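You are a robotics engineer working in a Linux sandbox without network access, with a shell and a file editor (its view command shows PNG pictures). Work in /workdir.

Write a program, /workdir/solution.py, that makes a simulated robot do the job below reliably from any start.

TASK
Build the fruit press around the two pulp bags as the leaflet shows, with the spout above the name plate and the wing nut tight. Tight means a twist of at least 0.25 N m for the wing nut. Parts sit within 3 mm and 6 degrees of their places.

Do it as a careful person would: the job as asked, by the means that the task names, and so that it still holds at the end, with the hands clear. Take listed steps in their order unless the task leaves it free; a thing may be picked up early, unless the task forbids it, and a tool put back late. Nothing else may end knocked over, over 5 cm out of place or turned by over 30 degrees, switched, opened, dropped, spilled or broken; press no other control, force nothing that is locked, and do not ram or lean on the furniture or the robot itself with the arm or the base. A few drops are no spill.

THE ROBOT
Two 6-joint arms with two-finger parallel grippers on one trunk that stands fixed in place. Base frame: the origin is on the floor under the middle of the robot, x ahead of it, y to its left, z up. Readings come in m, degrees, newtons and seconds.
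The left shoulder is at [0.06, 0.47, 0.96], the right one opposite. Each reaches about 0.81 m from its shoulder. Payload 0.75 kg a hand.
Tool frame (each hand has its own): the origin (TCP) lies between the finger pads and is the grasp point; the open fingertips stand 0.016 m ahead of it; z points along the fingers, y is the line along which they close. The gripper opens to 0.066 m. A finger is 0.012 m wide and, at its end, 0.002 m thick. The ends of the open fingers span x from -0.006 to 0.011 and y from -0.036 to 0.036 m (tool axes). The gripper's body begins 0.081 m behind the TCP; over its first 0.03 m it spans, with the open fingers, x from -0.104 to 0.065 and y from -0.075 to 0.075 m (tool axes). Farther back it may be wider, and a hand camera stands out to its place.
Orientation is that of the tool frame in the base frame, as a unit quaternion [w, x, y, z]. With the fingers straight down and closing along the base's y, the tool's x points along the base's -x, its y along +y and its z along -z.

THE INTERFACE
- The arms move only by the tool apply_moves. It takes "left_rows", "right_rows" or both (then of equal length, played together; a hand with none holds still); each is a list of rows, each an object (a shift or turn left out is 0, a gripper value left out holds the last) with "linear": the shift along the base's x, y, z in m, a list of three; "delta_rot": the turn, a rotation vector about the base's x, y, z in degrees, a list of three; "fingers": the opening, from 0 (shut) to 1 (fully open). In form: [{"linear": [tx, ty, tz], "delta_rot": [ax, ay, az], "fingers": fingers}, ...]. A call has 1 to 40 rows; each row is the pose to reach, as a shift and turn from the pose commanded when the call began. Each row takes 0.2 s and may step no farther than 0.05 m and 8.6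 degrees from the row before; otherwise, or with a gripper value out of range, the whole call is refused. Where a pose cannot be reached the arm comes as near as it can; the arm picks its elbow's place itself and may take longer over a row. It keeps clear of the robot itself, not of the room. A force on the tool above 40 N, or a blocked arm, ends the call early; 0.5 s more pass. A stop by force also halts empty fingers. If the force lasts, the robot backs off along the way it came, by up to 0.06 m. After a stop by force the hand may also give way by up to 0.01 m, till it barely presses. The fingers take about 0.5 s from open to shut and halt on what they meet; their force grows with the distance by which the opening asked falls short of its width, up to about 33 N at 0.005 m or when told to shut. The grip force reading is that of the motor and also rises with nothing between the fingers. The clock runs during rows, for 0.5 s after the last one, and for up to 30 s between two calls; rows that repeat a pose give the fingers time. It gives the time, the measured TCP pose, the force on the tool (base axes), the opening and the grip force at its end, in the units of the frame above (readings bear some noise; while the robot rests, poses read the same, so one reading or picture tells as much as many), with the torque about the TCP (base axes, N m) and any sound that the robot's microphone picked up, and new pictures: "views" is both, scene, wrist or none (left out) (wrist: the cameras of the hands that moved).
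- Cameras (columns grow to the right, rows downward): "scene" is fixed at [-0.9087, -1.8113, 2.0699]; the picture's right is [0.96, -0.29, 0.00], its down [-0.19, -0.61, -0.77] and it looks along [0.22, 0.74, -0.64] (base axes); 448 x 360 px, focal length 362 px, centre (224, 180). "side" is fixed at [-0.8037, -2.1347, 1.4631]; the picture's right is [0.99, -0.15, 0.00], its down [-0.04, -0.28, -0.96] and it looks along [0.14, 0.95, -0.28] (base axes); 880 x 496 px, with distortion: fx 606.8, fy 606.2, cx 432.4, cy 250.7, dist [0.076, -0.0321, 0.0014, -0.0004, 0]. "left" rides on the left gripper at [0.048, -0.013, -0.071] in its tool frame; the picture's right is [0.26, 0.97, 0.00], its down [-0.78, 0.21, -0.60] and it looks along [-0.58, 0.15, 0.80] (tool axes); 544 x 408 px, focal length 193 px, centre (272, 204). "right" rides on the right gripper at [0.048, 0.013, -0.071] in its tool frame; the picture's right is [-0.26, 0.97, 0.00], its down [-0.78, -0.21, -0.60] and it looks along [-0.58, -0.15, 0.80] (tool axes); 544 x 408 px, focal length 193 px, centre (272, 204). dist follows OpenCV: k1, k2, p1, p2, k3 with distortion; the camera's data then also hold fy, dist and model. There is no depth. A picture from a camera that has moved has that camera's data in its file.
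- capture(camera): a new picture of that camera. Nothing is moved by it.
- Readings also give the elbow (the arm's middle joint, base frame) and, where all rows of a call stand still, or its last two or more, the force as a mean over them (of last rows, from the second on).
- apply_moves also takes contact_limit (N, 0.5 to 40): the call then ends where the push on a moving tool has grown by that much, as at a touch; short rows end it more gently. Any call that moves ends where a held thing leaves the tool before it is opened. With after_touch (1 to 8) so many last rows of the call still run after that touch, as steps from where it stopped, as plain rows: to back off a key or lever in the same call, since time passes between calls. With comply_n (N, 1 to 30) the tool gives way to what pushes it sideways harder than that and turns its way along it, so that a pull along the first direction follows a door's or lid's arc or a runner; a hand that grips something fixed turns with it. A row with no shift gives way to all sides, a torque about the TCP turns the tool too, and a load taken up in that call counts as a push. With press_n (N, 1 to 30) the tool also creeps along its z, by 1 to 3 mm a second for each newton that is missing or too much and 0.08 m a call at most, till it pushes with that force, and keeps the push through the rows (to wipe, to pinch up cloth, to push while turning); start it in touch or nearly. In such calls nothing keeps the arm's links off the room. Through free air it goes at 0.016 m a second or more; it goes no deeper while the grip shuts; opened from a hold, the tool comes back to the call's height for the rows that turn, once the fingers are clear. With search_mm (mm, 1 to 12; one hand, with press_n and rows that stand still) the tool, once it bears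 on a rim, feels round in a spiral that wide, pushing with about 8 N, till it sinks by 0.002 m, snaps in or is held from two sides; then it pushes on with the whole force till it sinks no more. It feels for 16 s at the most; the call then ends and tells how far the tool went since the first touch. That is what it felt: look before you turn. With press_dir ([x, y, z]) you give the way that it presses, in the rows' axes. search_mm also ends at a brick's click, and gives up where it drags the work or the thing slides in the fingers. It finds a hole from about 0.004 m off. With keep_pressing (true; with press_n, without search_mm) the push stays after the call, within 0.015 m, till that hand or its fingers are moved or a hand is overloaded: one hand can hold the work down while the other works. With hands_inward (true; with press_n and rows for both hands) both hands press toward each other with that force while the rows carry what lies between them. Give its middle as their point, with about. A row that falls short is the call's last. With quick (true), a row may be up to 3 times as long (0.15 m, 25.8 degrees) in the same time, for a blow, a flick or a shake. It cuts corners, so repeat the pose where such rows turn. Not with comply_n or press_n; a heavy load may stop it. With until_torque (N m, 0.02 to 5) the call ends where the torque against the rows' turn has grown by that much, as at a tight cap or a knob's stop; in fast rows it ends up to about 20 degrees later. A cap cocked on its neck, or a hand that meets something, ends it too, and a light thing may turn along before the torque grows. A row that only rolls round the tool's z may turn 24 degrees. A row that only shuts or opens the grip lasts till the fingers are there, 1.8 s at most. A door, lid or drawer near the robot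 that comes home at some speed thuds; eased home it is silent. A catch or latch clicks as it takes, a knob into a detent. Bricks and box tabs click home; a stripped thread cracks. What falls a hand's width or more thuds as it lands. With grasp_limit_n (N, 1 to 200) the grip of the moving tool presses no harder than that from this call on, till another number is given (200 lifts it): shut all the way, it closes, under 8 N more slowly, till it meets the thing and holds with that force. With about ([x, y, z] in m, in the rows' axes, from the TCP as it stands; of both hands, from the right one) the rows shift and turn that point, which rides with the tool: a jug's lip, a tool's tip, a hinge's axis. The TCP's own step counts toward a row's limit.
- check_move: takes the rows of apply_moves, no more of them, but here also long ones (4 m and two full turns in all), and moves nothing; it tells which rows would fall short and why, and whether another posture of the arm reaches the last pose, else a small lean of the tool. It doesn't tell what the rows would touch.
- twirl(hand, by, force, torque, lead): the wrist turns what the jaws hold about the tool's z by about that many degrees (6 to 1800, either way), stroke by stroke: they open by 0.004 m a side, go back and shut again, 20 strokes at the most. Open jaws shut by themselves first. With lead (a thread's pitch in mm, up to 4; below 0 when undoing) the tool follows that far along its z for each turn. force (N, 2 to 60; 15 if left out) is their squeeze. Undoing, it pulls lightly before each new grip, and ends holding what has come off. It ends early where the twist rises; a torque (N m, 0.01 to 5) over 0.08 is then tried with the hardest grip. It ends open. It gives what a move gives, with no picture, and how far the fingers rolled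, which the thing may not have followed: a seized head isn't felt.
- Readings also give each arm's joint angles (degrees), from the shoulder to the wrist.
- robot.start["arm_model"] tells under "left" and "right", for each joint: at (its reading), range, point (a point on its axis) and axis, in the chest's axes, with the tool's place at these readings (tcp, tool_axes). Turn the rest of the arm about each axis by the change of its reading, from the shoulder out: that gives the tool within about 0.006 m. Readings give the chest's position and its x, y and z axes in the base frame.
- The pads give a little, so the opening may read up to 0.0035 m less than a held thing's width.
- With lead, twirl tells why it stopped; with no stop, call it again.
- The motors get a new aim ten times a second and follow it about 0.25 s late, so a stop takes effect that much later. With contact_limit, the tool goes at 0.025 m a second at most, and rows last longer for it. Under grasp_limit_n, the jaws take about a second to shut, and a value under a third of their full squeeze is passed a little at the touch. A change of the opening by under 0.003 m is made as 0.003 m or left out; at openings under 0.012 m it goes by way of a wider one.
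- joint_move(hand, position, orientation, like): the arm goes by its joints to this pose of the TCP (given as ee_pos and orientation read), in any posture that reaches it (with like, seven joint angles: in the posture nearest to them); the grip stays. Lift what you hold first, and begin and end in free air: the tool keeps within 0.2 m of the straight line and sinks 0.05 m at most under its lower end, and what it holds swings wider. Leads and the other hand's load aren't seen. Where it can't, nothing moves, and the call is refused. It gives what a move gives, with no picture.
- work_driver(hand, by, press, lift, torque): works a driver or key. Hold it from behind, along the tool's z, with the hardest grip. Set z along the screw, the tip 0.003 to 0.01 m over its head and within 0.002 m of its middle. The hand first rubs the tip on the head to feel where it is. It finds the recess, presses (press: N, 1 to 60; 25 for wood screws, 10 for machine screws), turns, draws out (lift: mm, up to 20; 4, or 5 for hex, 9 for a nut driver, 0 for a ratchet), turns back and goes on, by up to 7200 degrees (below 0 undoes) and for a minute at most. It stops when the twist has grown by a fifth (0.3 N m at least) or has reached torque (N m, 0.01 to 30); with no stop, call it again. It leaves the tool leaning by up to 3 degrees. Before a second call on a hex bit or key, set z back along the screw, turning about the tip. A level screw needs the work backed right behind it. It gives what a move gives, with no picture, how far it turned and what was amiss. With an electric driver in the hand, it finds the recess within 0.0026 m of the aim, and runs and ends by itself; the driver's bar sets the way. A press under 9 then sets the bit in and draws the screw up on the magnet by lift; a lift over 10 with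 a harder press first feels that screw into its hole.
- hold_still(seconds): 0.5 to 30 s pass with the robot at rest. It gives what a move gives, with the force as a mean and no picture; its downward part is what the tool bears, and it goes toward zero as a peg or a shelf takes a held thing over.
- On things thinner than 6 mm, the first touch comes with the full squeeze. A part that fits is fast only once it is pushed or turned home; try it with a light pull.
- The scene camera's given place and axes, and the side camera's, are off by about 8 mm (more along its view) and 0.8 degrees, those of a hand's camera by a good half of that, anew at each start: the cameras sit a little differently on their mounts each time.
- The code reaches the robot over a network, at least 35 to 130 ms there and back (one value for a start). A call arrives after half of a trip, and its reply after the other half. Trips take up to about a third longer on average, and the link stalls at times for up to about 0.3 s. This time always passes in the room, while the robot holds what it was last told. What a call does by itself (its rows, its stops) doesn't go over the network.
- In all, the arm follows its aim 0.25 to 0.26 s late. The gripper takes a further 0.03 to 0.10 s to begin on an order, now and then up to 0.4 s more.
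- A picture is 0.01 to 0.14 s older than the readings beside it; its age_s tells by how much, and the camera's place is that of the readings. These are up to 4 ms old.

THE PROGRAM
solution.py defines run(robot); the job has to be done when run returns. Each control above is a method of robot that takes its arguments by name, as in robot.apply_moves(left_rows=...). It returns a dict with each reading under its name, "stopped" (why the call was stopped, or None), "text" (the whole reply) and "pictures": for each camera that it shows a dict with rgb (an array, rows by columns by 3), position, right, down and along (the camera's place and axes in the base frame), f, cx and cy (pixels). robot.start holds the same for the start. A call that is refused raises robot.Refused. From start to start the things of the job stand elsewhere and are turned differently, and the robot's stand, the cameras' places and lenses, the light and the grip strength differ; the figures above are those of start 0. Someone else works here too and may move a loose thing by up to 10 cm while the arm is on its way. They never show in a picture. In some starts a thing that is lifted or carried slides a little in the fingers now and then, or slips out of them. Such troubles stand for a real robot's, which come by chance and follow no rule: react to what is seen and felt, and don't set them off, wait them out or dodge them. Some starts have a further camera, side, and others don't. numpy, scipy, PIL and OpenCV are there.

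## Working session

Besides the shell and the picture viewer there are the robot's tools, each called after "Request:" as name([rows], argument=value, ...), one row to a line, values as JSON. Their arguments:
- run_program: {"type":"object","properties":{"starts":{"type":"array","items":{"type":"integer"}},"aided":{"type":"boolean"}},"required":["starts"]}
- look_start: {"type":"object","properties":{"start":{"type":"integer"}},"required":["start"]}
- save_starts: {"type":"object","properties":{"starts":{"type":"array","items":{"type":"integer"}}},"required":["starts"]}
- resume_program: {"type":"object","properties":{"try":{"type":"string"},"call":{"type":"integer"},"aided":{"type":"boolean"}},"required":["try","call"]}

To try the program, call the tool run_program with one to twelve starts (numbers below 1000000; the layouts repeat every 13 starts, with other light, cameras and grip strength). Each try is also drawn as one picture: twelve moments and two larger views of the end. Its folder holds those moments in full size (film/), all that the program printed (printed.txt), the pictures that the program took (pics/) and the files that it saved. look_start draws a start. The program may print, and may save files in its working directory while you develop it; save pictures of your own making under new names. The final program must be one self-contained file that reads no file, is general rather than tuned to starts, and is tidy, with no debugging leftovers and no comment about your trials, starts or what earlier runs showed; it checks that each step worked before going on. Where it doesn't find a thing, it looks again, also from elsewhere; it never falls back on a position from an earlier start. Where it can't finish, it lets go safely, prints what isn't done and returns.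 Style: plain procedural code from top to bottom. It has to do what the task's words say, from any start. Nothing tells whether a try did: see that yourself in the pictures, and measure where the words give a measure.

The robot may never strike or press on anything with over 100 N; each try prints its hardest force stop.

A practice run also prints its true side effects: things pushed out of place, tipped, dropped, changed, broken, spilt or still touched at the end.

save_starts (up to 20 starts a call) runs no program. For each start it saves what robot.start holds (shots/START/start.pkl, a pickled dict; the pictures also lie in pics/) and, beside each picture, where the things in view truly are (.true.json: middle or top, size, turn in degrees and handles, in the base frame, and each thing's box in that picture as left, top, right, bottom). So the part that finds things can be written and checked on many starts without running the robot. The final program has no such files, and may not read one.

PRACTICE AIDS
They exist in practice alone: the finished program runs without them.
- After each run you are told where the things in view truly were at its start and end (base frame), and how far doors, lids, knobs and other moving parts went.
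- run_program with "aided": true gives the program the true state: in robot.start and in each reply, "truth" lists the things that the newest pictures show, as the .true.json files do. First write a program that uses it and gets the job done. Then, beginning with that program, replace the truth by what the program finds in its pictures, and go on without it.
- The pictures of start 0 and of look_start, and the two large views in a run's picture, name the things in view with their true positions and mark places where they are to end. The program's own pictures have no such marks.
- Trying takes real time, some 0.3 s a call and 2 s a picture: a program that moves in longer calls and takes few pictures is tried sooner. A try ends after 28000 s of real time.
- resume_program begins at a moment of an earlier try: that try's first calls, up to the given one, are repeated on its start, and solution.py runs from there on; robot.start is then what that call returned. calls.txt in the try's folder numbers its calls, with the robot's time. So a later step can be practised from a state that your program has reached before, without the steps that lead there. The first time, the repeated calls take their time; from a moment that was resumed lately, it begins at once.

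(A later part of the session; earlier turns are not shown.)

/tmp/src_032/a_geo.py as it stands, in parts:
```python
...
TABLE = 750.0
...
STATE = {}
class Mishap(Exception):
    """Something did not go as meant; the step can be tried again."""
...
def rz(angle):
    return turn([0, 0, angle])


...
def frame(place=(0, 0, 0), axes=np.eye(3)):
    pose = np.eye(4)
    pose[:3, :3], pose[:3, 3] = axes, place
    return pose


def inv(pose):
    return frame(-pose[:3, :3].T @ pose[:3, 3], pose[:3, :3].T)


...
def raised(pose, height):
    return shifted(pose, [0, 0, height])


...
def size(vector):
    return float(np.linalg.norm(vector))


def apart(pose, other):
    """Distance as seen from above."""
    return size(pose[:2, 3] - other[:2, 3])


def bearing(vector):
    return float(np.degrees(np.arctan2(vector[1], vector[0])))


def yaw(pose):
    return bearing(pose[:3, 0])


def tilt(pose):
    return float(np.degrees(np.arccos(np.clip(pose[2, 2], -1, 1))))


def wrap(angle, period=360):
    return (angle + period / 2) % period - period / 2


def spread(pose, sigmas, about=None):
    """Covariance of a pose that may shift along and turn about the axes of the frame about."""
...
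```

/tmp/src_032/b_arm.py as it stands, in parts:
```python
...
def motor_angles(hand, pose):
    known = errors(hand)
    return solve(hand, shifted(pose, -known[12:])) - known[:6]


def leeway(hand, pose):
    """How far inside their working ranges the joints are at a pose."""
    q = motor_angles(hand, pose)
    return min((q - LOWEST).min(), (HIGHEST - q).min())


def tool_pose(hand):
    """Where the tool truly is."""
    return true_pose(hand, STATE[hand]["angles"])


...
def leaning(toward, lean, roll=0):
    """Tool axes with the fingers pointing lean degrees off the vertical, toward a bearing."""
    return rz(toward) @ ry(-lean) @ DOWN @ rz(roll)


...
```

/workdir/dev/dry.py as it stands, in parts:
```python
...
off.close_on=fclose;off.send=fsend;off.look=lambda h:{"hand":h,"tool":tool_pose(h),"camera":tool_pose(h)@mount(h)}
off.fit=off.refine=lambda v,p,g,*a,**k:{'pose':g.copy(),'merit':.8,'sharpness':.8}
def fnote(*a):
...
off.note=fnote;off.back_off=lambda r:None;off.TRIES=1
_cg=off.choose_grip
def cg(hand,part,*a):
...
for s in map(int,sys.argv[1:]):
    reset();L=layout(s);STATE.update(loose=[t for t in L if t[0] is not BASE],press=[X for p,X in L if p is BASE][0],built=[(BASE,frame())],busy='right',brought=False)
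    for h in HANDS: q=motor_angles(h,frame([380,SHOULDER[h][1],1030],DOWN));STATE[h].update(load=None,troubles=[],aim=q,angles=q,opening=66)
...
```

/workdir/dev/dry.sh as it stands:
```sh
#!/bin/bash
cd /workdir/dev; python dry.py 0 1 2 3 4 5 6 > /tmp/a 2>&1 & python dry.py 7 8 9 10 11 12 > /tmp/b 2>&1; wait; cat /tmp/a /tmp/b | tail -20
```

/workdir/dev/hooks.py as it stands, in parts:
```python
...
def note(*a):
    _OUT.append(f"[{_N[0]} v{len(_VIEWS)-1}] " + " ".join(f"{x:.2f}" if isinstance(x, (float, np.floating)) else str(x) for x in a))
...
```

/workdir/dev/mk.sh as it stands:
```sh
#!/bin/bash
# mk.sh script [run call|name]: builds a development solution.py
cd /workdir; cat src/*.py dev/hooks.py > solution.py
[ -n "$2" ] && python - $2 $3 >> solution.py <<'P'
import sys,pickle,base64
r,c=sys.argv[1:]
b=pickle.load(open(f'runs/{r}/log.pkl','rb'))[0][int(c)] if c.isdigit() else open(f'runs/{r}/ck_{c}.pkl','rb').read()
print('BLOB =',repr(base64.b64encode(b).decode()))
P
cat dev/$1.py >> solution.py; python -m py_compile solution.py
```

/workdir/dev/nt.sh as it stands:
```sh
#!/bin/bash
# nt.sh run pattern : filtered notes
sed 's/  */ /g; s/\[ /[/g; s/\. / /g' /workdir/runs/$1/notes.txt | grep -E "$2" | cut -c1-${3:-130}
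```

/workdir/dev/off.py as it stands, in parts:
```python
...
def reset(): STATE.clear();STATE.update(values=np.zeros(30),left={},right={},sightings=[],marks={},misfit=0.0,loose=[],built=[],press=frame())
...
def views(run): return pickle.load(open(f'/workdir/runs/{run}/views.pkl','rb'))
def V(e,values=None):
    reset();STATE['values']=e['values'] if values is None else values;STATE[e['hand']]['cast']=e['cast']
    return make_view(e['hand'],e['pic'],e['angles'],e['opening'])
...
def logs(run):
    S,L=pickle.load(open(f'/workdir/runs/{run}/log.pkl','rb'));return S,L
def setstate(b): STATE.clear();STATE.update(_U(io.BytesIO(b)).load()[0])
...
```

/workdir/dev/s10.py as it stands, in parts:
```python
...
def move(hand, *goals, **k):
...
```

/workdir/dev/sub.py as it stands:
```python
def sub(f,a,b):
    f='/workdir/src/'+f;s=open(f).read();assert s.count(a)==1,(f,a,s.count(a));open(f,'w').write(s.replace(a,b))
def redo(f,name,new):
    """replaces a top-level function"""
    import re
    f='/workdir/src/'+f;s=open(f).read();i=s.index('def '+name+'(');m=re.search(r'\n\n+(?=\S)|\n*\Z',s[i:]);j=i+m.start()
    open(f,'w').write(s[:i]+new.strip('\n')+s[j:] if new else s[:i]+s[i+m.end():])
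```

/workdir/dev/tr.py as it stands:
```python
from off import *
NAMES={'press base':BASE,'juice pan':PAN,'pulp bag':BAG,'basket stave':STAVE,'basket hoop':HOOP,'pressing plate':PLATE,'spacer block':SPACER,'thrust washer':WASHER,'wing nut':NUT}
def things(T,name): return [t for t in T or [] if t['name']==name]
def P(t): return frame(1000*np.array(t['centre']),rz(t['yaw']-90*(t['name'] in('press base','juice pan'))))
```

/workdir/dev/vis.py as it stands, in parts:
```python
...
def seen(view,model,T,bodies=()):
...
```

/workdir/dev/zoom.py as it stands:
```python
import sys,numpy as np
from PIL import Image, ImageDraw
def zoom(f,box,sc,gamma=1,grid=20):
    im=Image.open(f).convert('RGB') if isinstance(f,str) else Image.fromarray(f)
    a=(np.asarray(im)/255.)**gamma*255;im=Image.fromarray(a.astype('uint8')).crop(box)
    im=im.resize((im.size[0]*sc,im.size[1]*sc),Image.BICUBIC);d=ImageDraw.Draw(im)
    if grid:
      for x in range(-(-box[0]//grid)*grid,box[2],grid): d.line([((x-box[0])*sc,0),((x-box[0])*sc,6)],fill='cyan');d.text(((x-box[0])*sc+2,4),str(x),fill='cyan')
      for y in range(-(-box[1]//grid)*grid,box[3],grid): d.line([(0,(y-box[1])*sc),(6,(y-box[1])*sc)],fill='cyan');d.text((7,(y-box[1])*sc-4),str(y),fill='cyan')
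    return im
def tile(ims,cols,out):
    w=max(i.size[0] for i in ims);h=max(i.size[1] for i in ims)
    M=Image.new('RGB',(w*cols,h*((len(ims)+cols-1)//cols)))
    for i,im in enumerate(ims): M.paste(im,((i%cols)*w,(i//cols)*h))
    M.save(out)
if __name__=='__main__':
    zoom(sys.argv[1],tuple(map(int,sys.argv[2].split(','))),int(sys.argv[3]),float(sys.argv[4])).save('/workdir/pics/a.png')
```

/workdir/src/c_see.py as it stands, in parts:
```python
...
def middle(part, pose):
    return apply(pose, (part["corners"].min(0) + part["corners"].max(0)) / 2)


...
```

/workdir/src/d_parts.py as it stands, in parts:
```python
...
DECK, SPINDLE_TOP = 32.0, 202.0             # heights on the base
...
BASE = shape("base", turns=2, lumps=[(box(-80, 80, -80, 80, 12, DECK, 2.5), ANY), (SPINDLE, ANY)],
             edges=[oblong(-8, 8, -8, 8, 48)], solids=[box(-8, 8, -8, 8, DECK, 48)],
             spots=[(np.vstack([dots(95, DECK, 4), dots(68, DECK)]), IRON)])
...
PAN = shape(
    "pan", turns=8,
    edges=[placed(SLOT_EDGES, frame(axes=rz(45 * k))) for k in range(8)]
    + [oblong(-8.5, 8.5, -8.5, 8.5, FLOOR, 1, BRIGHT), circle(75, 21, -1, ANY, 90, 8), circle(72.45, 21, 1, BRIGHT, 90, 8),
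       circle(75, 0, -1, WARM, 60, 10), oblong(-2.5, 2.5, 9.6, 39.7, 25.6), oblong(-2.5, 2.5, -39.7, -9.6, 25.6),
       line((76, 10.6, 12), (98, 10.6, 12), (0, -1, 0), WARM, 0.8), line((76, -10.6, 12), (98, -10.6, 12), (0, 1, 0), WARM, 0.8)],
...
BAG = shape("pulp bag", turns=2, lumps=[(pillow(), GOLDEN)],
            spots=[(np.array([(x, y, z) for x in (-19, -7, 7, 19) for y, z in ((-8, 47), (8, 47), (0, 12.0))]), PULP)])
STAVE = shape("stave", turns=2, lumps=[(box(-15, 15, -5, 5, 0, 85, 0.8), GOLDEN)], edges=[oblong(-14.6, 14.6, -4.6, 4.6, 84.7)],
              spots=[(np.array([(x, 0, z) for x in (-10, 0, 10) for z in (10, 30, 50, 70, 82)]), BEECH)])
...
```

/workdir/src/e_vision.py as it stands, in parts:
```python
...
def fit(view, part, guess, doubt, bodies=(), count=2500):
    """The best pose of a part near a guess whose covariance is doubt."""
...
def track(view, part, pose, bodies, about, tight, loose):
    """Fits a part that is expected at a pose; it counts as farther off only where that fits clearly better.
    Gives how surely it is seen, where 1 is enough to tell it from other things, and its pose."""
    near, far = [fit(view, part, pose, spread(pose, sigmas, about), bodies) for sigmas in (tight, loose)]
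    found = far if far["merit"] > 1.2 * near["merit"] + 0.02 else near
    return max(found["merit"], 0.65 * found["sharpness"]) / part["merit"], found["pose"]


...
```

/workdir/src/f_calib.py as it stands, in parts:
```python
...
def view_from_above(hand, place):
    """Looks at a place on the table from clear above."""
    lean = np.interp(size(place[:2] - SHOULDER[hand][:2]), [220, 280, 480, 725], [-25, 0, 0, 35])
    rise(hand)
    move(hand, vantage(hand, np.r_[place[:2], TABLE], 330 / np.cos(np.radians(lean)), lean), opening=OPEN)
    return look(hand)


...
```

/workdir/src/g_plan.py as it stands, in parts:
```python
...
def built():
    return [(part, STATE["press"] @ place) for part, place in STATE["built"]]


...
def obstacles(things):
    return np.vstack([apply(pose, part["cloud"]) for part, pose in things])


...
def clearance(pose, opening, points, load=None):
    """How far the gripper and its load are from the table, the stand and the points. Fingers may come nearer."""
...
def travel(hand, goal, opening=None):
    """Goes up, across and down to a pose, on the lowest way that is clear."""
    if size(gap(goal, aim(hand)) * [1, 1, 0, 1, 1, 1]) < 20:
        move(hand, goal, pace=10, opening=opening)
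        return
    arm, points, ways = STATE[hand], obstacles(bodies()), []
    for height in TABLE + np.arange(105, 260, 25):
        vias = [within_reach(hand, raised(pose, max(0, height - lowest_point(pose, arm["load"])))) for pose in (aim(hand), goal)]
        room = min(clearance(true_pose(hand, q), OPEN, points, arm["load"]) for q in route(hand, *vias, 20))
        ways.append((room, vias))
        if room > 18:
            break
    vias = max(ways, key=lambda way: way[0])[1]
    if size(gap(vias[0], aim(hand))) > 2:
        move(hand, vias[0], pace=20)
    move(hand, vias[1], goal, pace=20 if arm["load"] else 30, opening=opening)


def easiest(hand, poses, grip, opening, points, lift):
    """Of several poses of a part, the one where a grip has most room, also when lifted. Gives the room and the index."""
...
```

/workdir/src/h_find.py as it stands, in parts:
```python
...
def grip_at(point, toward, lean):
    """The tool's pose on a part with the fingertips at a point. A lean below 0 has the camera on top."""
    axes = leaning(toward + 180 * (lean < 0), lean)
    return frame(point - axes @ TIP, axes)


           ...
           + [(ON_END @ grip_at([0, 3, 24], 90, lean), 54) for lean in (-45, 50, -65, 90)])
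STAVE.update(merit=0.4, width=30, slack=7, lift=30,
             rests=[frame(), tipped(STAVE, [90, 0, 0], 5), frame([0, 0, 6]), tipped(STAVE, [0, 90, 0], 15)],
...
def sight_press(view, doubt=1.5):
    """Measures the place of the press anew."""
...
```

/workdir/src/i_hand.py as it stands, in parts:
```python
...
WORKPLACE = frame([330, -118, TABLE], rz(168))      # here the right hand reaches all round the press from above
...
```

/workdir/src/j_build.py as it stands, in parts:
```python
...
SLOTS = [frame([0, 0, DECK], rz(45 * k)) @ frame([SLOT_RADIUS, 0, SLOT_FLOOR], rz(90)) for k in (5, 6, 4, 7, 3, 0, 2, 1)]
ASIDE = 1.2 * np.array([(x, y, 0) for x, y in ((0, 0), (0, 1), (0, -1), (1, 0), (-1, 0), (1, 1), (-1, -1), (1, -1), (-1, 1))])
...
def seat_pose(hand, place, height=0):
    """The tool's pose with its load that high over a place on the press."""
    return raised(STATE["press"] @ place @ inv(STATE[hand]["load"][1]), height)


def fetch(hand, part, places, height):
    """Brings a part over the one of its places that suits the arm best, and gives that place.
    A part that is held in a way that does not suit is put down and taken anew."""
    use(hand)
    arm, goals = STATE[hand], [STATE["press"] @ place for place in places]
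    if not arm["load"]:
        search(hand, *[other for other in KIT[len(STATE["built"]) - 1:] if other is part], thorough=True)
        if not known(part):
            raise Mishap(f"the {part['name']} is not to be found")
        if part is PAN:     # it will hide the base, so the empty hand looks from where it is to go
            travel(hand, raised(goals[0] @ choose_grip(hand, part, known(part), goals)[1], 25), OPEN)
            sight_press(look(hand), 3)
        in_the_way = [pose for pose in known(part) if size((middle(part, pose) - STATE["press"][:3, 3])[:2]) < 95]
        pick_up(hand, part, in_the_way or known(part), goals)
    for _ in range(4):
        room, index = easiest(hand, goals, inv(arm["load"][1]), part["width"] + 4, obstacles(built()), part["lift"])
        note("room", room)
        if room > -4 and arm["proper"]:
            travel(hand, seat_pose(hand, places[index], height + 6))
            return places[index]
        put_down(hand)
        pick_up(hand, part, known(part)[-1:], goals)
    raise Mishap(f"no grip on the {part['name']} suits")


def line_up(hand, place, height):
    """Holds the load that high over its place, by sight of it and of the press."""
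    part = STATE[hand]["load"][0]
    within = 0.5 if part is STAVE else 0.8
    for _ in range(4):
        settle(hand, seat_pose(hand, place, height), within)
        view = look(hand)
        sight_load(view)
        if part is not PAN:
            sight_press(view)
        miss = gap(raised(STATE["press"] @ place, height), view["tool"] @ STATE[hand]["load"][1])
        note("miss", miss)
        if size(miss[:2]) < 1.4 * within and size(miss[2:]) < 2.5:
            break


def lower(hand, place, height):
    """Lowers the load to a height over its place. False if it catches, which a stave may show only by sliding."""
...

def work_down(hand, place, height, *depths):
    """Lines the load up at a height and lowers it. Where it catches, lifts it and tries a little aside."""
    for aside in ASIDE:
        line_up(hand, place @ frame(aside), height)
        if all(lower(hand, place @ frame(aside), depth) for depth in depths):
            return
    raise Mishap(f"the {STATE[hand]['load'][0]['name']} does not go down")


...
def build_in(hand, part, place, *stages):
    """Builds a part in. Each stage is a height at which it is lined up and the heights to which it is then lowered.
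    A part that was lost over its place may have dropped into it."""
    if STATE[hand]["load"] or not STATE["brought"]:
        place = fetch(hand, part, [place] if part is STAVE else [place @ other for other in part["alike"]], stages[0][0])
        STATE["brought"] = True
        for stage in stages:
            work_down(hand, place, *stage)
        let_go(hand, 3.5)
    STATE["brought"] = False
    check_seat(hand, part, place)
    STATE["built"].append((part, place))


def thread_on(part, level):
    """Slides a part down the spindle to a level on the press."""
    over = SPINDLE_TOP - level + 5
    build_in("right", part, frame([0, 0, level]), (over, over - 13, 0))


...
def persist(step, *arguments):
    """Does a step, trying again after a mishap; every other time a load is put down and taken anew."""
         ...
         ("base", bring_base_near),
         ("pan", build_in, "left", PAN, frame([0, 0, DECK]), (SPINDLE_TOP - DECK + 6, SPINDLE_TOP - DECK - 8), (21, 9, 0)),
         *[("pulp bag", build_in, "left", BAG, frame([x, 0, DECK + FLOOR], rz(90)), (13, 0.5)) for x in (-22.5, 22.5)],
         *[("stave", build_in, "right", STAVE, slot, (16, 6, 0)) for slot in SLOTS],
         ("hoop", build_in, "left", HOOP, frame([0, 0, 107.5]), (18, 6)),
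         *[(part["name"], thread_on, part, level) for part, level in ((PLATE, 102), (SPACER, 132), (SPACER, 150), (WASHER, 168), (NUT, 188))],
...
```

```bash
cd /workdir/dev; cat > r13.py <<'E'
"""r13.py run: true places of staves and bags in the press frame whenever they change (at looks, hand empty)"""
from tr import *
S,L=logs(sys.argv[1]);last={}
for n in sorted(L):
    r=L[n]
    if 'look' not in r['who'] or not things(r.get('truth'),'press base'): continue
    B=P(things(r['truth'],'press base')[0]);B[2,3]=TABLE;o=[]
    for t in things(r['truth'],'basket stave')+things(r['truth'],'pulp bag'):
        X=inv(B)@P(t)
        if size(X[:2,3])>70 or X[2,3]>86: continue
        k=(t['name'][0],round(bearing(X[:3,3])/45)%8);v=np.r_[X[:3,3]@rz(45*k[1]),t['tilt']]
        if k not in last or size(v-last[k])>2: o.append(f"{k[0]}{k[1]} {v.round().astype(int)}");last[k]=v
    if o: print(n,r['who'][-3],*o)
E
python r13.py 033_start32; ./nt.sh 033_start32 'SITS'
```

```text
231 line_up p4 [23  0 85  1]
245 check_seat p4 [24 -1 76  0]
272 check_seat p0 [20  2 76  0]
333 lower b5 [49 -1 86  1]
337 lower b5 [50  0 80  0]
379 lower b6 [49  0 86  0]
382 lower b6 [49  0 80  0]
438 lower b4 [51  1 80  2]
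441 check_seat b4 [50  1 79  0]
462 line_up b6 [46  0 80  6]
477 lower b7 [48  0 80  0]
544 lower b3 [51  2 85  1]
547 lower b3 [50  1 81  1]
550 check_seat b3 [49  2 79  0]
597 lower b0 [47  0 86  2]
600 lower b0 [48  0 80  2]
603 check_seat b0 [49  1 79  0]
668 lower b2 [ 49   1  82 178]
671 check_seat b2 [ 48   2  79 180]
777 lower b1 [ 49   1  86 179]
780 lower b1 [ 49   1  80 180]
[179 v37] SITS pan 1.98 [0.6 -0.6 2.4 0.1 0.1 0.1]
[245 v47] SITS pulp bag 1.93 [0.3 -1.7 0.1 0 -0 -0.4]
[272 v51] SITS pulp bag 1.98 [0.6 -1.4 0.1 0 0 0.6]
[340 v64] SITS stave 1.23 [-0.1 0.2 -0.6 -0.2 0.2 0.1]
[385 v73] SITS stave 1.27 [-0.3 0.4 -0.1 -0.5 0.2 0.3]
[441 v83] SITS stave 1.47 [0.2 0.3 -1 -0.3 -1 -0.2]
[480 v91] SITS stave 1.33 [0.1 0.4 0.4 -0.2 -0.2 -0.3]
[550 v105] SITS stave 1.75 [0 0.4 -1.1 -0.9 -0.6 0.3]
[603 v115] SITS stave 1.41 [0.6 0.4 -0.5 0.9 0.1 0.5]
[671 v127] SITS stave 1.45 [0.6 0.1 -0.3 0.7 -0.4 0.1]
[783 v146] SITS stave 1.48 [0.5 0.2 -1.7 0 1.2 -0.8]
```

```bash
cd /workdir/dev; python - <<'E'
from tr import *
np.set_printoptions(precision=0)
S,L=logs('033_start32')
for n in range(452,478):
    r=L[n];setstate(S[n]);B=P(things(r['truth'],'press base')[0]);B[2,3]=TABLE;o=[]
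    for t in things(r['truth'],'basket stave'):
        X=inv(B)@P(t);k=round(bearing(X[:3,3])/45)%8
        if size(X[:2,3])<130 and (k in(6,7) or X[2,3]>90): o.append(f"{k} {X[:3,3]@rz(45*k)} t{t['tilt']} y{wrap(yaw(X)-45*k-90,180):.0f}")
    ld=STATE['right']['load'];print(n,[w for w in r['who'] if w not in('send','_look0','move','_move0')][-1],*o,'|',middle(STAVE,inv(STATE['press'])@tool_pose('right')@ld[1])@rz(315) if ld else '',r['right_force'])
E
sed 's/  */ /g; s/\[ /[/g; s/\. / /g' ../runs/033_start32/notes.txt | awk '/^\[45/{p=1} /^\[48/{p=0} p' | cut -c1-100
```

```text
452 look 6 [49. -0. 79.] t0 y1 | [-348. -162.   86.] [0.5, 0.2, -1.0]
453 travel 6 [49. -0. 79.] t0 y1 | [-347. -163.  276.] [3.7, 1.7, 1.9]
454 travel 6 [49. -0. 79.] t0 y1 4 [103.  -3. 271.] t12 y-15 | [-76. -69. 269.] [-5.0, -7.0, -4.0]
455 travel 6 [46. -0. 80.] t6 y0 7 [ 52.  -7. 136.] t1 y2 | [ 51.  -6. 134.] [0.7, 0.1, 1.3]
456 travel 6 [46. -0. 80.] t6 y0 7 [ 50.   1. 103.] t0 y1 | [ 50.   1. 101.] [1.2, 4.1, -0.2]
457 settle 6 [46. -0. 80.] t6 y0 7 [50.  0. 97.] t0 y0 | [49.  1. 95.] [1.2, 3.5, -0.7]
458 shake 6 [46. -0. 80.] t6 y0 7 [48. -0. 95.] t0 y0 | [47.  1. 93.] [-1.0, -2.6, -1.2]
459 shake 6 [46. -0. 80.] t6 y0 7 [47. -2. 96.] t0 y0 | [47. -1. 95.] [2.1, 5.6, -0.5]
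460 shake 6 [46. -0. 80.] t6 y0 7 [49. -1. 97.] t0 y0 | [49. -0. 95.] [1.5, 3.1, -1.3]
461 shake 6 [46. -0. 80.] t6 y0 7 [49. -1. 98.] t0 y0 | [49. -0. 96.] [-2.4, -6.4, -1.1]
462 look 6 [46. -0. 80.] t6 y0 7 [49. -1. 98.] t0 y0 | [49. -1. 96.] [-1.6, -5.5, -1.6]
463 shake 6 [46. -0. 80.] t6 y0 7 [48. -0. 94.] t0 y1 | [48. -0. 92.] [2.0, 5.8, -1.1]
464 shake 6 [46. -0. 80.] t6 y0 7 [48. -0. 97.] t1 y0 | [48.  0. 95.] [0.9, 3.6, -1.8]
465 shake 6 [46. -0. 80.] t6 y0 7 [50. -1. 97.] t0 y1 | [50. -1. 96.] [1.5, 3.8, -0.6]
466 shake 6 [46. -0. 80.] t6 y0 7 [48.  0. 95.] t1 y0 | [48.  1. 94.] [-1.1, -0.9, -2.1]
467 look 6 [46. -0. 80.] t6 y0 7 [48.  0. 96.] t1 y0 | [48.  0. 94.] [-0.3, -2.3, -1.4]
468 shake 6 [46. -0. 80.] t6 y0 7 [49. -1. 96.] t0 y1 | [49. -0. 94.] [1.1, 3.9, -1.0]
469 shake 6 [46. -0. 80.] t6 y0 7 [49.  1. 95.] t0 y0 | [49.  0. 94.] [0.0, 2.8, -2.2]
470 shake 6 [46. -0. 80.] t6 y0 7 [49.  1. 96.] t0 y1 | [48.  0. 95.] [2.7, 6.8, -1.4]
471 look 6 [46. -0. 80.] t6 y0 7 [49.  1. 96.] t0 y1 | [49.  1. 95.] [1.9, 6.2, -0.3]
472 sink 6 [46. -0. 80.] t6 y0 7 [48. -0. 88.] t0 y0 | [49. -0. 87.] [-0.1, -1.3, -0.8]
473 shake 6 [46. -0. 80.] t6 y0 7 [48. -0. 87.] t0 y0 | [49. -0. 86.] [-0.4, -0.4, -0.9]
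474 look 6 [46. -0. 80.] t6 y0 7 [48. -0. 87.] t0 y0 | [50. -0. 86.] [0.9, 0.2, -1.9]
475 sink 6 [46. -0. 80.] t6 y0 7 [48. -0. 83.] t0 y0 | [49. -0. 82.] [-3.3, -6.7, -1.6]
476 shake 6 [46. -0. 80.] t6 y0 7 [48. -0. 80.] t0 y0 | [49. -0. 80.] [1.2, 2.8, -1.4]
477 look 6 [46. -0. 80.] t6 y0 7 [48. -0. 80.] t0 y0 |  [0.6, 2.2, -1.9]
[452 v85] sight_load stave 0.66 0.69 [0.9 0.5 0.8 0.5 -0.2 0 ]
[452 v85] sight_load stave 0.65 0.68 [0.9 0.5 0.8 0.5 -0.1 -0.1]
[452 v85] room 5.54
[462 v86] sight_load stave 0.45 0.64 [-0.2 1.1 0.7 0.5 0.2 0.2]
[462 v86] sight_load stave 0.48 0.68 [-0.4 1.8 1.7 -1 -0.9 0.3]
[462 v86] sight_press base 0.55 0.77 [-0.4 0.6 0.3 0.1 -0.1 0.4]
[462 v86] miss [-0.3 -1.1 -2 -0.5 -0.2 0.5]
[467 v87] sight_load stave 0.48 0.66 [-0.1 0.1 0.2 -0.3 -0.1 0.1]
[467 v87] sight_load stave 0.50 0.69 [-0.3 0.6 1.1 -1.5 -0.9 0 ]
[467 v87] sight_press base 0.56 0.79 [-0.3 -0.2 -0.4 0.1 -0 -0.1]
[467 v87] miss [-0.1 1 0.2 0.3 0.2 0 ]
[471 v88] sight_load stave 0.49 0.66 [-0 0.1 0.2 -0.2 -0.2 -0 ]
[471 v88] sight_load stave 0.51 0.69 [-0.2 0.5 0.9 -1.3 -0.9 -0.1]
[471 v88] sight_press base 0.55 0.77 [0.3 0.1 0 0.1 -0 0 ]
[471 v88] miss [0.4 0.6 -0.2 0.3 0.1 -0.1]
[474 v89] sight_load stave 0.41 0.65 [-0.5 1.1 0.1 0.4 0.3 0.1]
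[474 v89] sight_load stave 0.41 0.65 [-0.6 1.2 0.4 -0 -0 0.1]
[474 v89] down 6 [-0.2 1.5 1.5 0.4 0.1 -0.2]
[477 v90] sight_load stave 0.42 0.62 [0.2 -0.4 0 -0.3 -0.2 -0 ]
[477 v90] sight_load stave 0.43 0.62 [0.4 -0.7 0.4 -1.2 -0.7 -0 ]
[477 v90] down 0 [0.1 0.2 1.1 -0.2 -0.2 -0 ]
```

```bash
cd /workdir/dev; cat > r14.py <<'E'
"""r14.py runs: changes of seated staves and bags after their check"""
from tr import *
for run in sys.argv[1:]:
  S,L=logs(run);last={};print(run,end=': ')
  for n in sorted(L):
    r=L[n]
    if not things(r.get('truth'),'press base'): continue
    setstate(S[n]);B=P(things(r['truth'],'press base')[0]);B[2,3]=TABLE
    have={(p['name'][0],round(bearing(middle(p,X))/45)%8) for p,X in STATE['built'] if p is STAVE or p is BAG}
    for t in things(r['truth'],'basket stave')+things(r['truth'],'pulp bag'):
        X=inv(B)@P(t);k=(t['name'][0].replace('b','s'),round(bearing(X[:3,3])/45)%8)
        if size(X[:2,3])>70 or X[2,3]>86 or k not in have: continue
        v=np.r_[X[:3,3]@rz(45*k[1]),min(t['tilt'],180-t['tilt'])]
        if k in last and size(v-last[k])>1.9: print(f"[{n} st{STATE['step']} {[w for w in r['who'] if w not in('send','_look0','move','_move0','fingers')][-1]} {k[0]}{k[1]}",*(v-last[k]).round().astype(int),end='] ');last[k]=v
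        last.setdefault(k,v)
  print()
E
python r14.py 032_start{20,21,22,23,25,28,30} 033_start{29,31,32,41} | cut -c1-700
```

```text
032_start20: [561 st11 shake s7 1 -2 0 0] [603 st12 shake s6 1 -2 0 0] [603 st12 shake p0 0 -2 0 0] [636 st13 shake s6 0 0 1 2] [637 st13 shake s6 -2 0 0 -1] [888 st19 close_on s2 -2 0 0 0] [888 st19 close_on s0 -1 -2 0 0] [888 st19 close_on p4 -1 2 0 0] 
032_start21: [605 st13 settle s5 -1 0 1 1] [606 st13 shake s5 1 0 -1 -1] [611 st13 shake s5 -1 0 1 1] [612 st13 shake s5 1 0 -1 -1] 
032_start22: 
032_start23: [597 st13 sink s7 -1 2 1 1] 
032_start25: [574 st13 settle s6 1 2 1 4] [575 st13 shake s6 -1 -2 -1 -4] [579 st13 sink s6 -1 1 1 1] 
032_start28: [305 st4 let_go p4 3 2 0 0] 
032_start30: 
033_start29: 
033_start31: 
033_start32: [455 st8 travel s6 -3 0 1 6] 
033_start41: 
```

```bash
cd /workdir/dev; cat > t6.py <<'E'
from off import *
for run in sys.argv[1:]:
    S,L=logs(run);seen=set()
    for e in views(run):
        if 'find_press' not in L[e['call']]['who']: continue
        v=V(e);setstate(S[e['call']+1]);n=len(STATE['built'])
        if not 8<=n<=12 or n in seen: continue
        seen.add(n);o=[];things=built()
        for part,goal in things[4:]:
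            s,p=track(v,STAVE,goal,[t for t in things if t[1] is not goal],goal,[1,1,1,1,.5,1],[1,1,1,6,.5,1]);o.append(f"{s:.1f}/{tilt(p):.0f}")
        print(run[-2:],e['call'],*o)
E
python t6.py 033_start{29,31,32,41} 032_start{20,23,25,28}
```

```text
29 682 1.6/0 1.4/0 1.5/0 1.6/0
29 727 1.6/0 1.4/0 1.4/0 1.6/0 1.4/0
29 897 1.4/0 1.3/0 1.4/0 1.5/0 1.4/0 1.6/1 1.8/1
31 489 1.6/0 1.4/0 1.4/0 1.6/1
31 551 1.5/0 1.4/0 1.5/0 1.6/1 1.5/0
31 658 1.5/0 1.4/0 1.5/0 1.6/1 1.5/0 1.4/1 1.7/0
32 501 1.7/0 1.4/3 1.3/0 1.5/0
32 569 1.6/0 1.3/4 1.3/0 1.4/0 1.6/0
32 689 1.4/0 1.5/6 1.3/0 1.5/0 1.7/0 1.5/1 1.8/0
41 562 1.7/0 1.6/0 1.4/0 1.5/0
41 614 1.5/0 1.6/0 1.5/0 1.4/0 1.5/0
41 743 1.4/0 1.4/0 1.4/0 1.5/0 1.5/0 1.6/1 1.7/1
```

```bash
cd /workdir/dev; sed -i 's/s,p=track(v,STAVE,goal,\[t for t in things if t\[1\] is not goal\],goal,\[1,1,1,1,.5,1\],\[1,1,1,6,.5,1\])/f=fit(v,STAVE,goal,spread(goal,[.5,.3,.7,4,.3,.7],goal),[t for t in things if t[1] is not goal]);s,p=f["merit"],f["pose"]/; s/{tilt(p):.0f}/{tilt(p):.1f}/' t6.py; python t6.py 033_start{29,31,32,41}; python - <<'E'
from sub import *
sub('g_plan.py','''    move(hand, vias[1], goal, pace=20 if arm["load"] else 30, opening=opening)''','''    for pose in (vias[1], goal):
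        move(hand, pose, pace=20 if arm["load"] else 30, opening=opening)''')
sub('j_build.py','''def line_up(hand, place, height):
    """Holds the load that high over its place, by sight of it and of the press."""
    part = STATE[hand]["load"][0]
    within = 0.5 if part is STAVE else 0.8
''','''def line_up(hand, place, height, within):
    """Holds the load that high over its place, by sight of it and of the press."""
    part = STATE[hand]["load"][0]
''')
redo('j_build.py','work_down','''
def work_down(hand, place, within, height, *depths):
    """Lines the load up at a height and lowers it. Where it catches, lifts it and tries a little aside."""
    for aside in ASIDE:
        line_up(hand, place @ frame(aside), height, within)
        if all(lower(hand, place @ frame(aside), depth) for depth in depths):
            return
    raise Mishap(f"the {STATE[hand]['load'][0]['name']} does not go down")
''')
sub('j_build.py','''    """Builds a part in. Each stage is a height at which it is lined up and the heights to which it is then lowered.''','''    """Builds a part in. Each stage tells how closely and how high it is lined up, and to which heights it is then lowered.''')
sub('j_build.py','stages[0][0])','stages[0][1])')
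sub('j_build.py','(over, over - 13, 0))','(0.8, over, over - 13, 0))')
sub('j_build.py','''def thread_on(''','''def set_stave(slot):
    """Lines a stave up above its neighbours, then above its slot."""
    build_in("right", STAVE, slot, (1.2, 92), (0.5, 16, 6, 0))


def true_up_staves():
    """Sets any stave anew that has been left leaning."""
    view = view_from_above("right", STATE["press"][:3, 3])
    sight_press(view, 4)
    things = built()
    poses = [fit(view, STAVE, goal, spread(goal, [0.5, 0.3, 0.7, 4, 0.3, 0.7], goal),
                 [thing for thing in things if thing[1] is not goal])["pose"] for _, goal in things[-len(SLOTS):]]
    note("LEANS", [round(tilt(pose), 1) for pose in poses])
    for slot, pose in zip(SLOTS, poses):
        if tilt(pose) > 3:
            STATE["built"] = [thing for thing in STATE["built"] if apart(thing[1], slot) > 1]
            STATE["loose"].append((STAVE, pose))
            persist(set_stave, slot)


def thread_on(''')
sub('j_build.py','(SPINDLE_TOP - DECK + 6, SPINDLE_TOP - DECK - 8), (21, 9, 0))','(0.8, SPINDLE_TOP - DECK + 6, SPINDLE_TOP - DECK - 8), (0.8, 21, 9, 0))')
sub('j_build.py','(13, 0.5))','(0.8, 13, 0.5))')
sub('j_build.py','''*[("stave", build_in, "right", STAVE, slot, (16, 6, 0)) for slot in SLOTS],''','''*[("stave", set_stave, slot) for slot in SLOTS],
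         ("check of the staves", true_up_staves),''')
sub('j_build.py','(18, 6))','(0.8, 24, 6))')
E
sed -i 's/^off.fit=off.refine=/off.sight_press=lambda *a:None\noff.fit=off.refine=/' dry.py; ./dry.sh | cut -c1-170 | grep -E '!|\(|Err|regrip'; cd ..; grep -c . runs/033_start32/calls.txt; tail -3 runs/033_start32/notes.txt | cut -c1-100
```

```text
29 682 0.6/0.1 0.6/0.1 0.6/0.1 0.6/0.3
29 727 0.6/0.2 0.5/0.1 0.6/0.1 0.6/0.4 0.6/0.2
29 897 0.5/0.2 0.5/0.3 0.6/0.1 0.6/0.2 0.6/0.3 0.6/0.8 0.6/0.8
31 489 0.6/0.1 0.6/0.1 0.6/0.0 0.6/0.9
31 551 0.6/0.2 0.6/0.2 0.6/0.2 0.6/0.9 0.6/0.4
31 658 0.6/0.1 0.6/0.1 0.6/0.2 0.6/0.9 0.6/0.4 0.5/0.9 0.6/0.6
32 501 0.7/0.2 0.6/5.2 0.5/0.2 0.6/0.1
32 569 0.6/0.2 0.6/5.4 0.5/0.2 0.6/0.1 0.7/0.5
32 689 0.6/0.0 0.5/6.2 0.5/0.0 0.6/0.2 0.7/0.5 0.6/1.0 0.7/0.5
41 562 0.7/0.1 0.6/0.1 0.6/0.0 0.6/0.5
41 614 0.6/0.0 0.7/0.2 0.6/0.2 0.6/0.4 0.6/0.5
41 743 0.5/0.2 0.6/0.3 0.6/0.2 0.6/0.2 0.6/0.6 0.6/0.8 0.6/0.7
    travel(hand, seat_pose(hand, places[index], height + 6))
    move(hand, pose, pace=20 if arm["load"] else 30, opening=opening)
    raise Mishap("a place is out of reach")
Traceback (most recent call last):
KeyError: 'robot'
788
[783 v146] check_seat stave 0.65 0.67 [ 0.6 -0.1 -3.8 -1.1  3.2  0.6]
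[783 v146] SITS stave 1.48 [ 0.5  0.2 -1.7  0.   1.2 -0.8]
[788 v146] real 1433.09 cpu 97.69 MB 354
```

```bash
cd /workdir/dev; sed -i "s/reset();L=layout(s);STATE.update(/reset();L=layout(s);STATE.update(robot=type('R',(),{'Refused':KeyError}),/" dry.py; cat > t7.py <<'E'
from off import *
reset()
for d in ((0,0,0),(20,0,0),(0,20,0),(14,14,7),(14,14,-7)):
  P=frame(WORKPLACE[:3,3]+[*d[:2],0],rz(168+d[2]));print(d)
  for g,l in zip(STAVE['grips'][:2],(20,12)):
    print('  ',l,[tuple(round(leeway('right',raised(P@s@g,z))) for z in (30,92)) for s in SLOTS])
print(motor_angles('right',raised(WORKPLACE@SLOTS[0]@STAVE['grips'][0],92)))
E
python t7.py
```

```text
(0, 0, 0)
   20 [(6, 4), (10, 6), (32, 23), (34, 26), (48, 46), (50, 49), (32, 44), (30, 42)]
   12 [(6, 7), (11, 12), (36, 30), (37, 32), (48, 45), (50, 48), (41, 52), (39, 51)]
(20, 0, 0)
   20 [(5, -8), (13, 2), (28, 20), (32, 25), (45, 44), (49, 49), (33, 45), (30, 42)]
   12 [(5, 5), (13, 14), (33, 27), (35, 31), (45, 44), (48, 47), (42, 53), (40, 51)]
(0, 20, 0)
   20 [(8, -16), (10, -7), (29, 21), (30, 23), (46, 46), (47, 47), (32, 44), (31, 43)]
   12 [(7, 8), (10, 11), (33, 28), (34, 29), (46, 45), (46, 46), (41, 52), (41, 52)]
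(14, 14, 7)
   20 [(0, -16), (15, -1), (25, 16), (33, 27), (42, 41), (48, 52), (36, 47), (29, 41)]
   12 [(0, 1), (17, 16), (30, 24), (35, 32), (43, 41), (48, 49), (44, 54), (40, 51)]
(14, 14, -7)
   20 [(11, -16), (6, -16), (30, 24), (27, 20), (47, 48), (44, 44), (31, 42), (33, 44)]
   12 [(12, 13), (6, 6), (34, 29), (31, 27), (46, 46), (44, 44), (41, 52), (42, 53)]
[  48.38   47.28   36.      5.79  115.94 -162.97]
```

```bash
cd /workdir/dev; cat > t7.py <<'E'
from off import *
reset()
for d in ((0,0,0),(0,20,0),(14,14,7),(14,14,-7),(-14,-14,0)):
  P=frame(WORKPLACE[:3,3]+[*d[:2],0],rz(168+d[2]));print(d,end=' ');STATE['press']=P
  for l in (20,16,12):
    g=grip_at([0,-1.5,73],90,l);o=[]
    for k,s in enumerate(SLOTS[:3]):
      STATE['built']=[(BASE,frame()),(PAN,frame([0,0,32]))]+[(BAG,frame([x,0,48],rz(90))) for x in(-22.5,22.5)]+[(STAVE,t) for t in SLOTS[:k]]
      o.append(f"{easiest('right',[P@s],g,34,obstacles(built()),98)[0]:.0f}/{clearance(P@s@g,34,obstacles(built())):.0f}")
    print(' |',l,*o,end='')
  print()
E
python t7.py; grep -h BASE ../runs/03[23]*/notes.txt | awk '{print $0}' | sed 's/  */ /g' | python -c "
import sys,re
for l in sys.stdin:
    v=list(map(float,re.findall(r'-?\d+\.\d*',l.split('BASE')[1])))
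    if (v[0]**2+v[1]**2)**.5<22 and abs(v[5])<7: print((round(v[0]),round(v[1]),round(v[5])),end=' ')"
```

```text
(0, 0, 0)  | 20 2/21 3/8 4/10 | 16 5/22 -1/4 1/7 | 12 5/21 -3/3 -1/4
(0, 20, 0)  | 20 -17/21 -17/8 4/10 | 16 4/22 -1/4 1/7 | 12 7/21 -3/3 -1/4
(14, 14, 7)  | 20 -17/21 -5/8 4/10 | 16 -6/22 -1/4 1/7 | 12 -1/21 -3/3 -1/4
(14, 14, -7)  | 20 -17/21 -17/8 4/10 | 16 4/22 -2/4 1/7 | 12 8/21 -3/3 -1/4
(-14, -14, 0)  | 20 5/21 3/8 4/10 | 16 5/22 -1/4 1/7 | 12 5/21 -3/3 -1/4
(2, -3, -1) (0, -4, 3) (5, 2, 0) (0, -1, 0) (6, 1, -2) (1, 0, -2) (-2, -14, 1) (4, -2, -1) (1, 1, -2) (-8, -17, 0) (1, -4, -2) (5, -6, -3) (-3, -16, 7) (-2, -10, -4) 
```

```bash
cd /workdir/dev; python - <<'E'
from sub import *
redo('j_build.py','set_stave','''
def set_stave(slot):
    """Lines a stave up above its neighbours, or as high as the arm reaches, and then above its slot."""
    high = 92
    while high > 40 and leeway("right", raised(STATE["press"] @ slot @ STAVE["grips"][0], high + 6)) < 0:
        high -= 10
    build_in("right", STAVE, slot, (1.2, high), (0.5, 16, 6, 0))
''')
E
./dry.sh | cut -c1-170 | grep -E '!|\(|Err|regrip'; cd ..; dev/mk.sh s5 033_start32 784
```

```text
0: s255x2 k270x3 k180x6 k180x2 p2/47 p2/47 !! a place is out of reach ['build_in', 'fetch', 'travel'] [ 58  55  20 -11 129 155] stave room 4.1 pulp bag; clear 11.5 pulp b
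1: s255x2 k270x6 k270x4 p0/47 p2/47 !! a place is out of reach ['build_in', 'fetch', 'travel'] [ 59  57  16 -11 131 155] stave room 5.8 stave; clear 12.3 pulp bag; lim 10
2: s255x2 k270x6 k180x3 p1/47 p12/48 p0/47 regrip 3 1.6 room 2.6 stave; clear 12.3 base; lim 5.9 stave; sing 18.0 stave; step 6.9 pulp bag; t 1329
3: s240x2 k270x6 k270x2 k180x4 p1/47 p10/48 p0/47 regrip 3 2.5 room 2.6 stave; clear 12.2 base; lim 5.9 stave; sing 15.9 stave; step 6.9 pulp bag; t 1371
4: s255x2 k270x6 k270x2 p0/47 p2/47 !! a place is out of reach ['build_in', 'fetch', 'travel'] [ 59  57  16 -11 131 155] stave room 5.7 stave; clear 5.4 base; lim 10.4 st
5: k270x6 k270x4 p0/47 p0/47 !! a place is out of reach ['build_in', 'fetch', 'travel'] [ 59  57  17 -11 131 155] stave room 5.8 stave; clear 12.8 pulp bag; lim 10.5 stav
6: s255x2 k270x6 k270x3 p0/47 p0/47 !! a place is out of reach ['build_in', 'fetch', 'travel'] [ 59  60  11 -12 134 155] stave room 5.8 stave; clear 9.9 base; lim 10.5 st
7: k270x6 k270x2 p0/47 p0/47 !! a place is out of reach ['build_in', 'fetch', 'travel'] [ 59  60  11 -12 134 155] stave room 5.9 stave; clear 12.8 pulp bag; lim 10.6 stav
8: s255x2 k270x6 p0/47 p2/47 !! a place is out of reach ['build_in', 'fetch', 'travel'] [ 58  56  20 -11 129 156] stave room 5.8 stave; clear 12.3 pulp bag; lim 10.5 stav
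9: k270x6 k270x5 p2/47 p2/47 !! a place is out of reach ['build_in', 'fetch', 'travel'] [ 59  56  19 -11 130 156] stave room 5.8 stave; clear 7.2 base; lim 5.0 base; sing
10: k270x6 k270x2 p0/47 p0/47 !! a place is out of reach ['build_in', 'fetch', 'travel'] [ 59  57  16 -11 131 155] stave room 5.6 stave; clear 12.8 pulp bag; lim 10.3 sta
12: k270x6 k270x2 p2/47 p2/47 !! a place is out of reach ['build_in', 'fetch', 'travel'] [ 59  60  11 -12 134 154] stave room 5.7 stave; clear 11.4 pulp bag; lim 10.4 sta
```

```bash
cd /workdir/dev; python - <<'E'
from sub import *
redo('j_build.py','set_stave','''
def set_stave(slot):
    """Lines a stave up above its neighbours and then above its slot."""
    build_in("right", STAVE, slot, (1.2, 92), (0.5, 16, 6, 0))
''')
sub('j_build.py','''def fetch(hand''','''def attainable(hand, place, height):
    """A height over a place, lessened as far as the arm's reach demands and the load allows."""
    while height > STATE[hand]["load"][0]["lift"] and leeway(hand, seat_pose(hand, place, height + 6)) < -2:
        height -= 4
    return height


def fetch(hand''')
sub('j_build.py','''places[index], height + 6))''','''places[index], attainable(hand, places[index], height) + 6))''')
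sub('j_build.py','''line_up(hand, place @ frame(aside), height, within)''','''line_up(hand, place @ frame(aside), attainable(hand, place, height), within)''')
sub('h_find.py','width=30, slack=7, lift=30','width=30, slack=7, lift=55')
s=open('dry.py').read()
s=s.replace("_cg=off.choose_grip","""_at=off.attainable
def at(h,p,H):
    r=_at(h,p,H)
    if r<H and sys._getframe(1).f_code.co_name=='fetch': print(f'h{r}',end=' ')
    return r
off.attainable=at
_cg=off.choose_grip""",1);open('dry.py','w').write(s)
E
./dry.sh | sed 's/^\([0-9]*\):[^p]*/\1: /' | cut -c1-100;  cd ..; dev/mk.sh s5 033_start32 784
```

```text
0: p2/47 p2/47 room 2.6 stave; clear 11.5 pulp bag; lim 5.9 stave; sing 20.6 stave; step 6.5 stave; 
1: p0/47 p2/47 room 2.6 stave; clear 11.4 stave; lim 5.9 stave; sing 19.6 pulp bag; step 7.1 stave; 
2: p1/47 p12/48 p0/47 regrip 3 1.6 room 2.6 stave; clear 12.3 base; lim 5.4 stave; sing 18.0 stave; 
3: p1/47 p10/48 p0/47 regrip 3 2.5 room 2.6 stave; clear 12.2 base; lim 4.8 stave; sing 15.9 stave; 
4: p0/47 p2/47 room 2.6 stave; clear 5.4 base; lim 5.9 stave; sing 17.9 stave; step 6.6 pulp bag; t 
5: p0/47 p0/47 room 2.6 stave; clear 12.8 pulp bag; lim 5.9 stave; sing 19.0 pulp bag; step 6.7 pulp
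6: p0/47 p0/47 room 2.6 stave; clear 9.9 base; lim 5.9 stave; sing 16.5 stave; step 6.7 hoop; t 1284
7: p0/47 p0/47 room 2.6 stave; clear 12.8 pulp bag; lim 5.9 stave; sing 18.4 stave; step 6.7 pulp ba
8: p0/47 p2/47 room 2.6 stave; clear 12.3 pulp bag; lim 5.9 stave; sing 20.1 stave; step 7.0 stave; 
9: p2/47 p2/47 room 2.6 stave; clear 7.2 base; lim 5.0 base; sing 16.3 stave; step 6.6 stave; t 1269
10: p0/47 p0/47 room 2.6 stave; clear 12.8 pulp bag; lim 5.9 stave; sing 17.8 pulp bag; step 6.8 sta
11: p1/47 p0/47 room 2.6 stave; clear 12.3 stave; lim 4.3 pan; sing 16.3 base; step 6.9 pulp bag; t 
12: p2/47 p2/47 room 2.6 stave; clear 11.4 pulp bag; lim 5.9 stave; sing 19.5 stave; step 6.7 hoop; 
```

Request:
resume_program(try="033_start32", call=784, aided=true)

```text
start 32: the program ran to its end; ended at 2433 s after 111 calls; force stops 0; side effects: none; picture: runs/034_start32/film.png
truly, at the start (base frame, m): press base middle [0.561, -0.081, 0.851], turned -86.0 degrees; juice pan middle [0.504, 0.111, 0.763], turned -95.0 degrees; pulp bag middle [0.675, 0.288, 0.781], turned 24.0 degrees; pulp bag middle [0.65, 0.343, 0.781], turned 24.0 degrees; basket stave middle [0.572, -0.244, 0.798], turned -81.0 degrees; basket stave middle [0.58, -0.295, 0.798], turned -81.0 degrees; basket stave middle [0.588, -0.347, 0.798], turned -81.0 degrees; basket stave middle [0.596, -0.398, 0.798], turned -81.0 degrees; basket stave middle [0.627, -0.235, 0.798], turned -81.0 degrees; basket stave middle [0.635, -0.287, 0.798], turned -81.0 degrees; basket stave middle [0.643, -0.338, 0.798], turned -81.0 degrees; basket stave middle [0.651, -0.389, 0.798], turned -81.0 degrees; basket hoop middle [0.451, 0.297, 0.758], turned -125.0 degrees;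 pressing plate middle [0.533, -0.512, 0.765], turned -91.0 degrees; spacer block middle [0.383, -0.173, 0.759], turned -91.0 degrees; spacer block middle [0.454, -0.291, 0.759], turned -93.0 degrees
truly, at the end (base frame, m): press base middle [0.326, -0.123, 0.851], turned -105.0 degrees; juice pan middle [0.316, -0.12, 0.795], turned -105.0 degrees; pulp bag middle [0.349, -0.13, 0.826], turned -104.0 degrees; pulp bag middle [0.306, -0.12, 0.826], turned -105.0 degrees; basket stave middle [0.315, -0.17, 0.829], turned 165.0 degrees; basket stave middle [0.339, -0.076, 0.829], turned 165.0 degrees; basket stave middle [0.373, -0.096, 0.83], turned 120.0 degrees; basket stave middle [0.284, -0.148, 0.829], turned 120.0 degrees; basket stave middle [0.279, -0.111, 0.829], turned 77.0 degrees; basket stave middle [0.352, -0.165, 0.829], turned 30.0 degrees; basket stave middle [0.304, -0.085, 0.83], turned -150.0 degrees; basket stave middle [0.375, -0.135, 0.829], turned 75.0 degrees; basket hoop middle [0.451, 0.297, 0.758], turned -125.0 degrees; pressing plate middle [0.533, -0.512, 0.765], turned -91.0 degrees; spacer block middle [0.26, -0.379, 0.759], turned -122.0 degrees; spacer block middle [0.454, -0.291, 0.759], turned -93.0 degrees
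Gave up, as the stave is not where it was. Not done: check of the staves, hoop, pressing plate, spacer, spacer, washer, wing nut, tightening.
```

```bash
cd /workdir; dev/nt.sh 034_start32 . 110 | grep -v find_press | head -50; cd dev; python r13.py 034_start32 | tail -n +2
```

```text
[784 v-1] STEP 13 check of the staves 2142.60
[787 v0] sight_press base 0.42 0.59 [0.6 -0.3 0 -0 -0.1 0.9]
[787 v0] true_up_staves stave 0.58 0.75 [0.1 -0.1 0 0 0.1 -0.1]
[787 v0] true_up_staves stave 0.58 0.68 [-0.2 0 0 6.1 -1.6 -0.1]
[787 v0] true_up_staves stave 0.51 0.68 [-0.1 -0.3 -0.1 0.1 0.1 -0.1]
[787 v0] true_up_staves stave 0.59 0.73 [-0.1 -0.1 -0 0.1 0 -0 ]
[787 v0] true_up_staves stave 0.65 0.72 [-0.1 -0.1 -0 0.5 0.2 0 ]
[787 v0] true_up_staves stave 0.59 0.70 [-0 -0 -0.1 -0.2 -0.7 0.2]
[787 v0] true_up_staves stave 0.69 0.70 [-0.2 0.1 -0 0.5 -0.2 -0.1]
[787 v0] true_up_staves stave 0.65 0.67 [-0 0.1 -0 0.5 -0.9 -0.1]
[787 v0] LEANS [0.1, 6.3, 0.2, 0.1, 0.6, 0.7, 0.6, 1.0]
[791 v1] sight_loose stave 0.54 0.72 [-0 0.8 -0.3 -0 0 -0.2]
[791 v1] sight_loose stave 0.50 0.66 [2 4.1 -2.9 4 -2.9 1.2]
[798 v1] MISHAP the fingers missed the stave
[809 v4] sight_loose stave 0.61 0.62 [-1.5 -3.8 0 0 -0 1.1]
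[809 v4] sight_loose stave 0.57 0.59 [-1 -1.7 1.1 1.5 -0.5 1 ]
[814 v5] sight_loose stave 0.16 0.27 [-4.6 -0.5 -0 0 0 -0.7]
[814 v5] sight_loose stave 0.32 0.49 [-3.9 1.7 20.8 4.2 -1.7 0.1]
[814 v5] MISHAP the stave is not where it was
[825 v8] sight_loose stave 0.60 0.61 [-3.3 -2.8 0.2 0 -0 -0.3]
[825 v8] sight_loose stave 0.50 0.51 [-1.3 -6.3 3.9 -1.2 4.6 -4.2]
[830 v9] sight_loose stave 0.19 0.31 [2.9 -2.3 -0 0 0.1 0.7]
[830 v9] sight_loose stave 0.32 0.49 [4.6 0.4 22.5 4.2 -2.5 1.8]
[830 v9] MISHAP the stave is not where it was
[845 v14] sight_loose stave 0.46 0.47 [-1.9 -1.4 0 -0 -0 -1.7]
[845 v14] sight_loose stave 0.46 0.47 [-0.8 -5.4 0.9 -3.6 -0.7 0.2]
[850 v15] sight_loose stave 0.17 0.30 [-4.3 -1 -0.1 0 0 -1.1]
[850 v15] sight_loose stave 0.21 0.34 [-4.5 -1 7.4 0.5 -0.3 1.2]
[850 v15] MISHAP the stave is not where it was
[865 v20] sight_loose stave 0.61 0.62 [-3 -2.1 0.2 0 -0 -0.2]
[865 v20] sight_loose stave 0.61 0.62 [-0.6 -6.6 3.7 -1.1 4.3 0.4]
[870 v21] sight_loose stave 0.18 0.32 [2.5 -3.1 -0.1 0 0.1 0.7]
[870 v21] sight_loose stave 0.23 0.36 [1.9 -3.7 7.5 -0.2 0.4 0 ]
[870 v21] MISHAP the stave is not where it was
[885 v26] sight_loose stave 0.62 0.63 [-2.7 -2.2 0.1 0 -0 1 ]
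[885 v26] sight_loose stave 0.63 0.65 [2.1 -1.8 1.5 0.3 -3.5 0.6]
[890 v27] sight_loose stave 0.19 0.31 [-4 -0.8 -0.1 0 0 -1 ]
[890 v27] sight_loose stave 0.22 0.35 [-3.9 -0.6 5.3 0.6 -0.3 -1.1]
[890 v27] MISHAP the stave is not where it was
[895 v27] real 204.48 cpu 25.25 MB 320
804 view_from_above b6 [49  0 79  0] b5 [54  0 80  7]
830 pick_up b7 [44  0 80  7]
```

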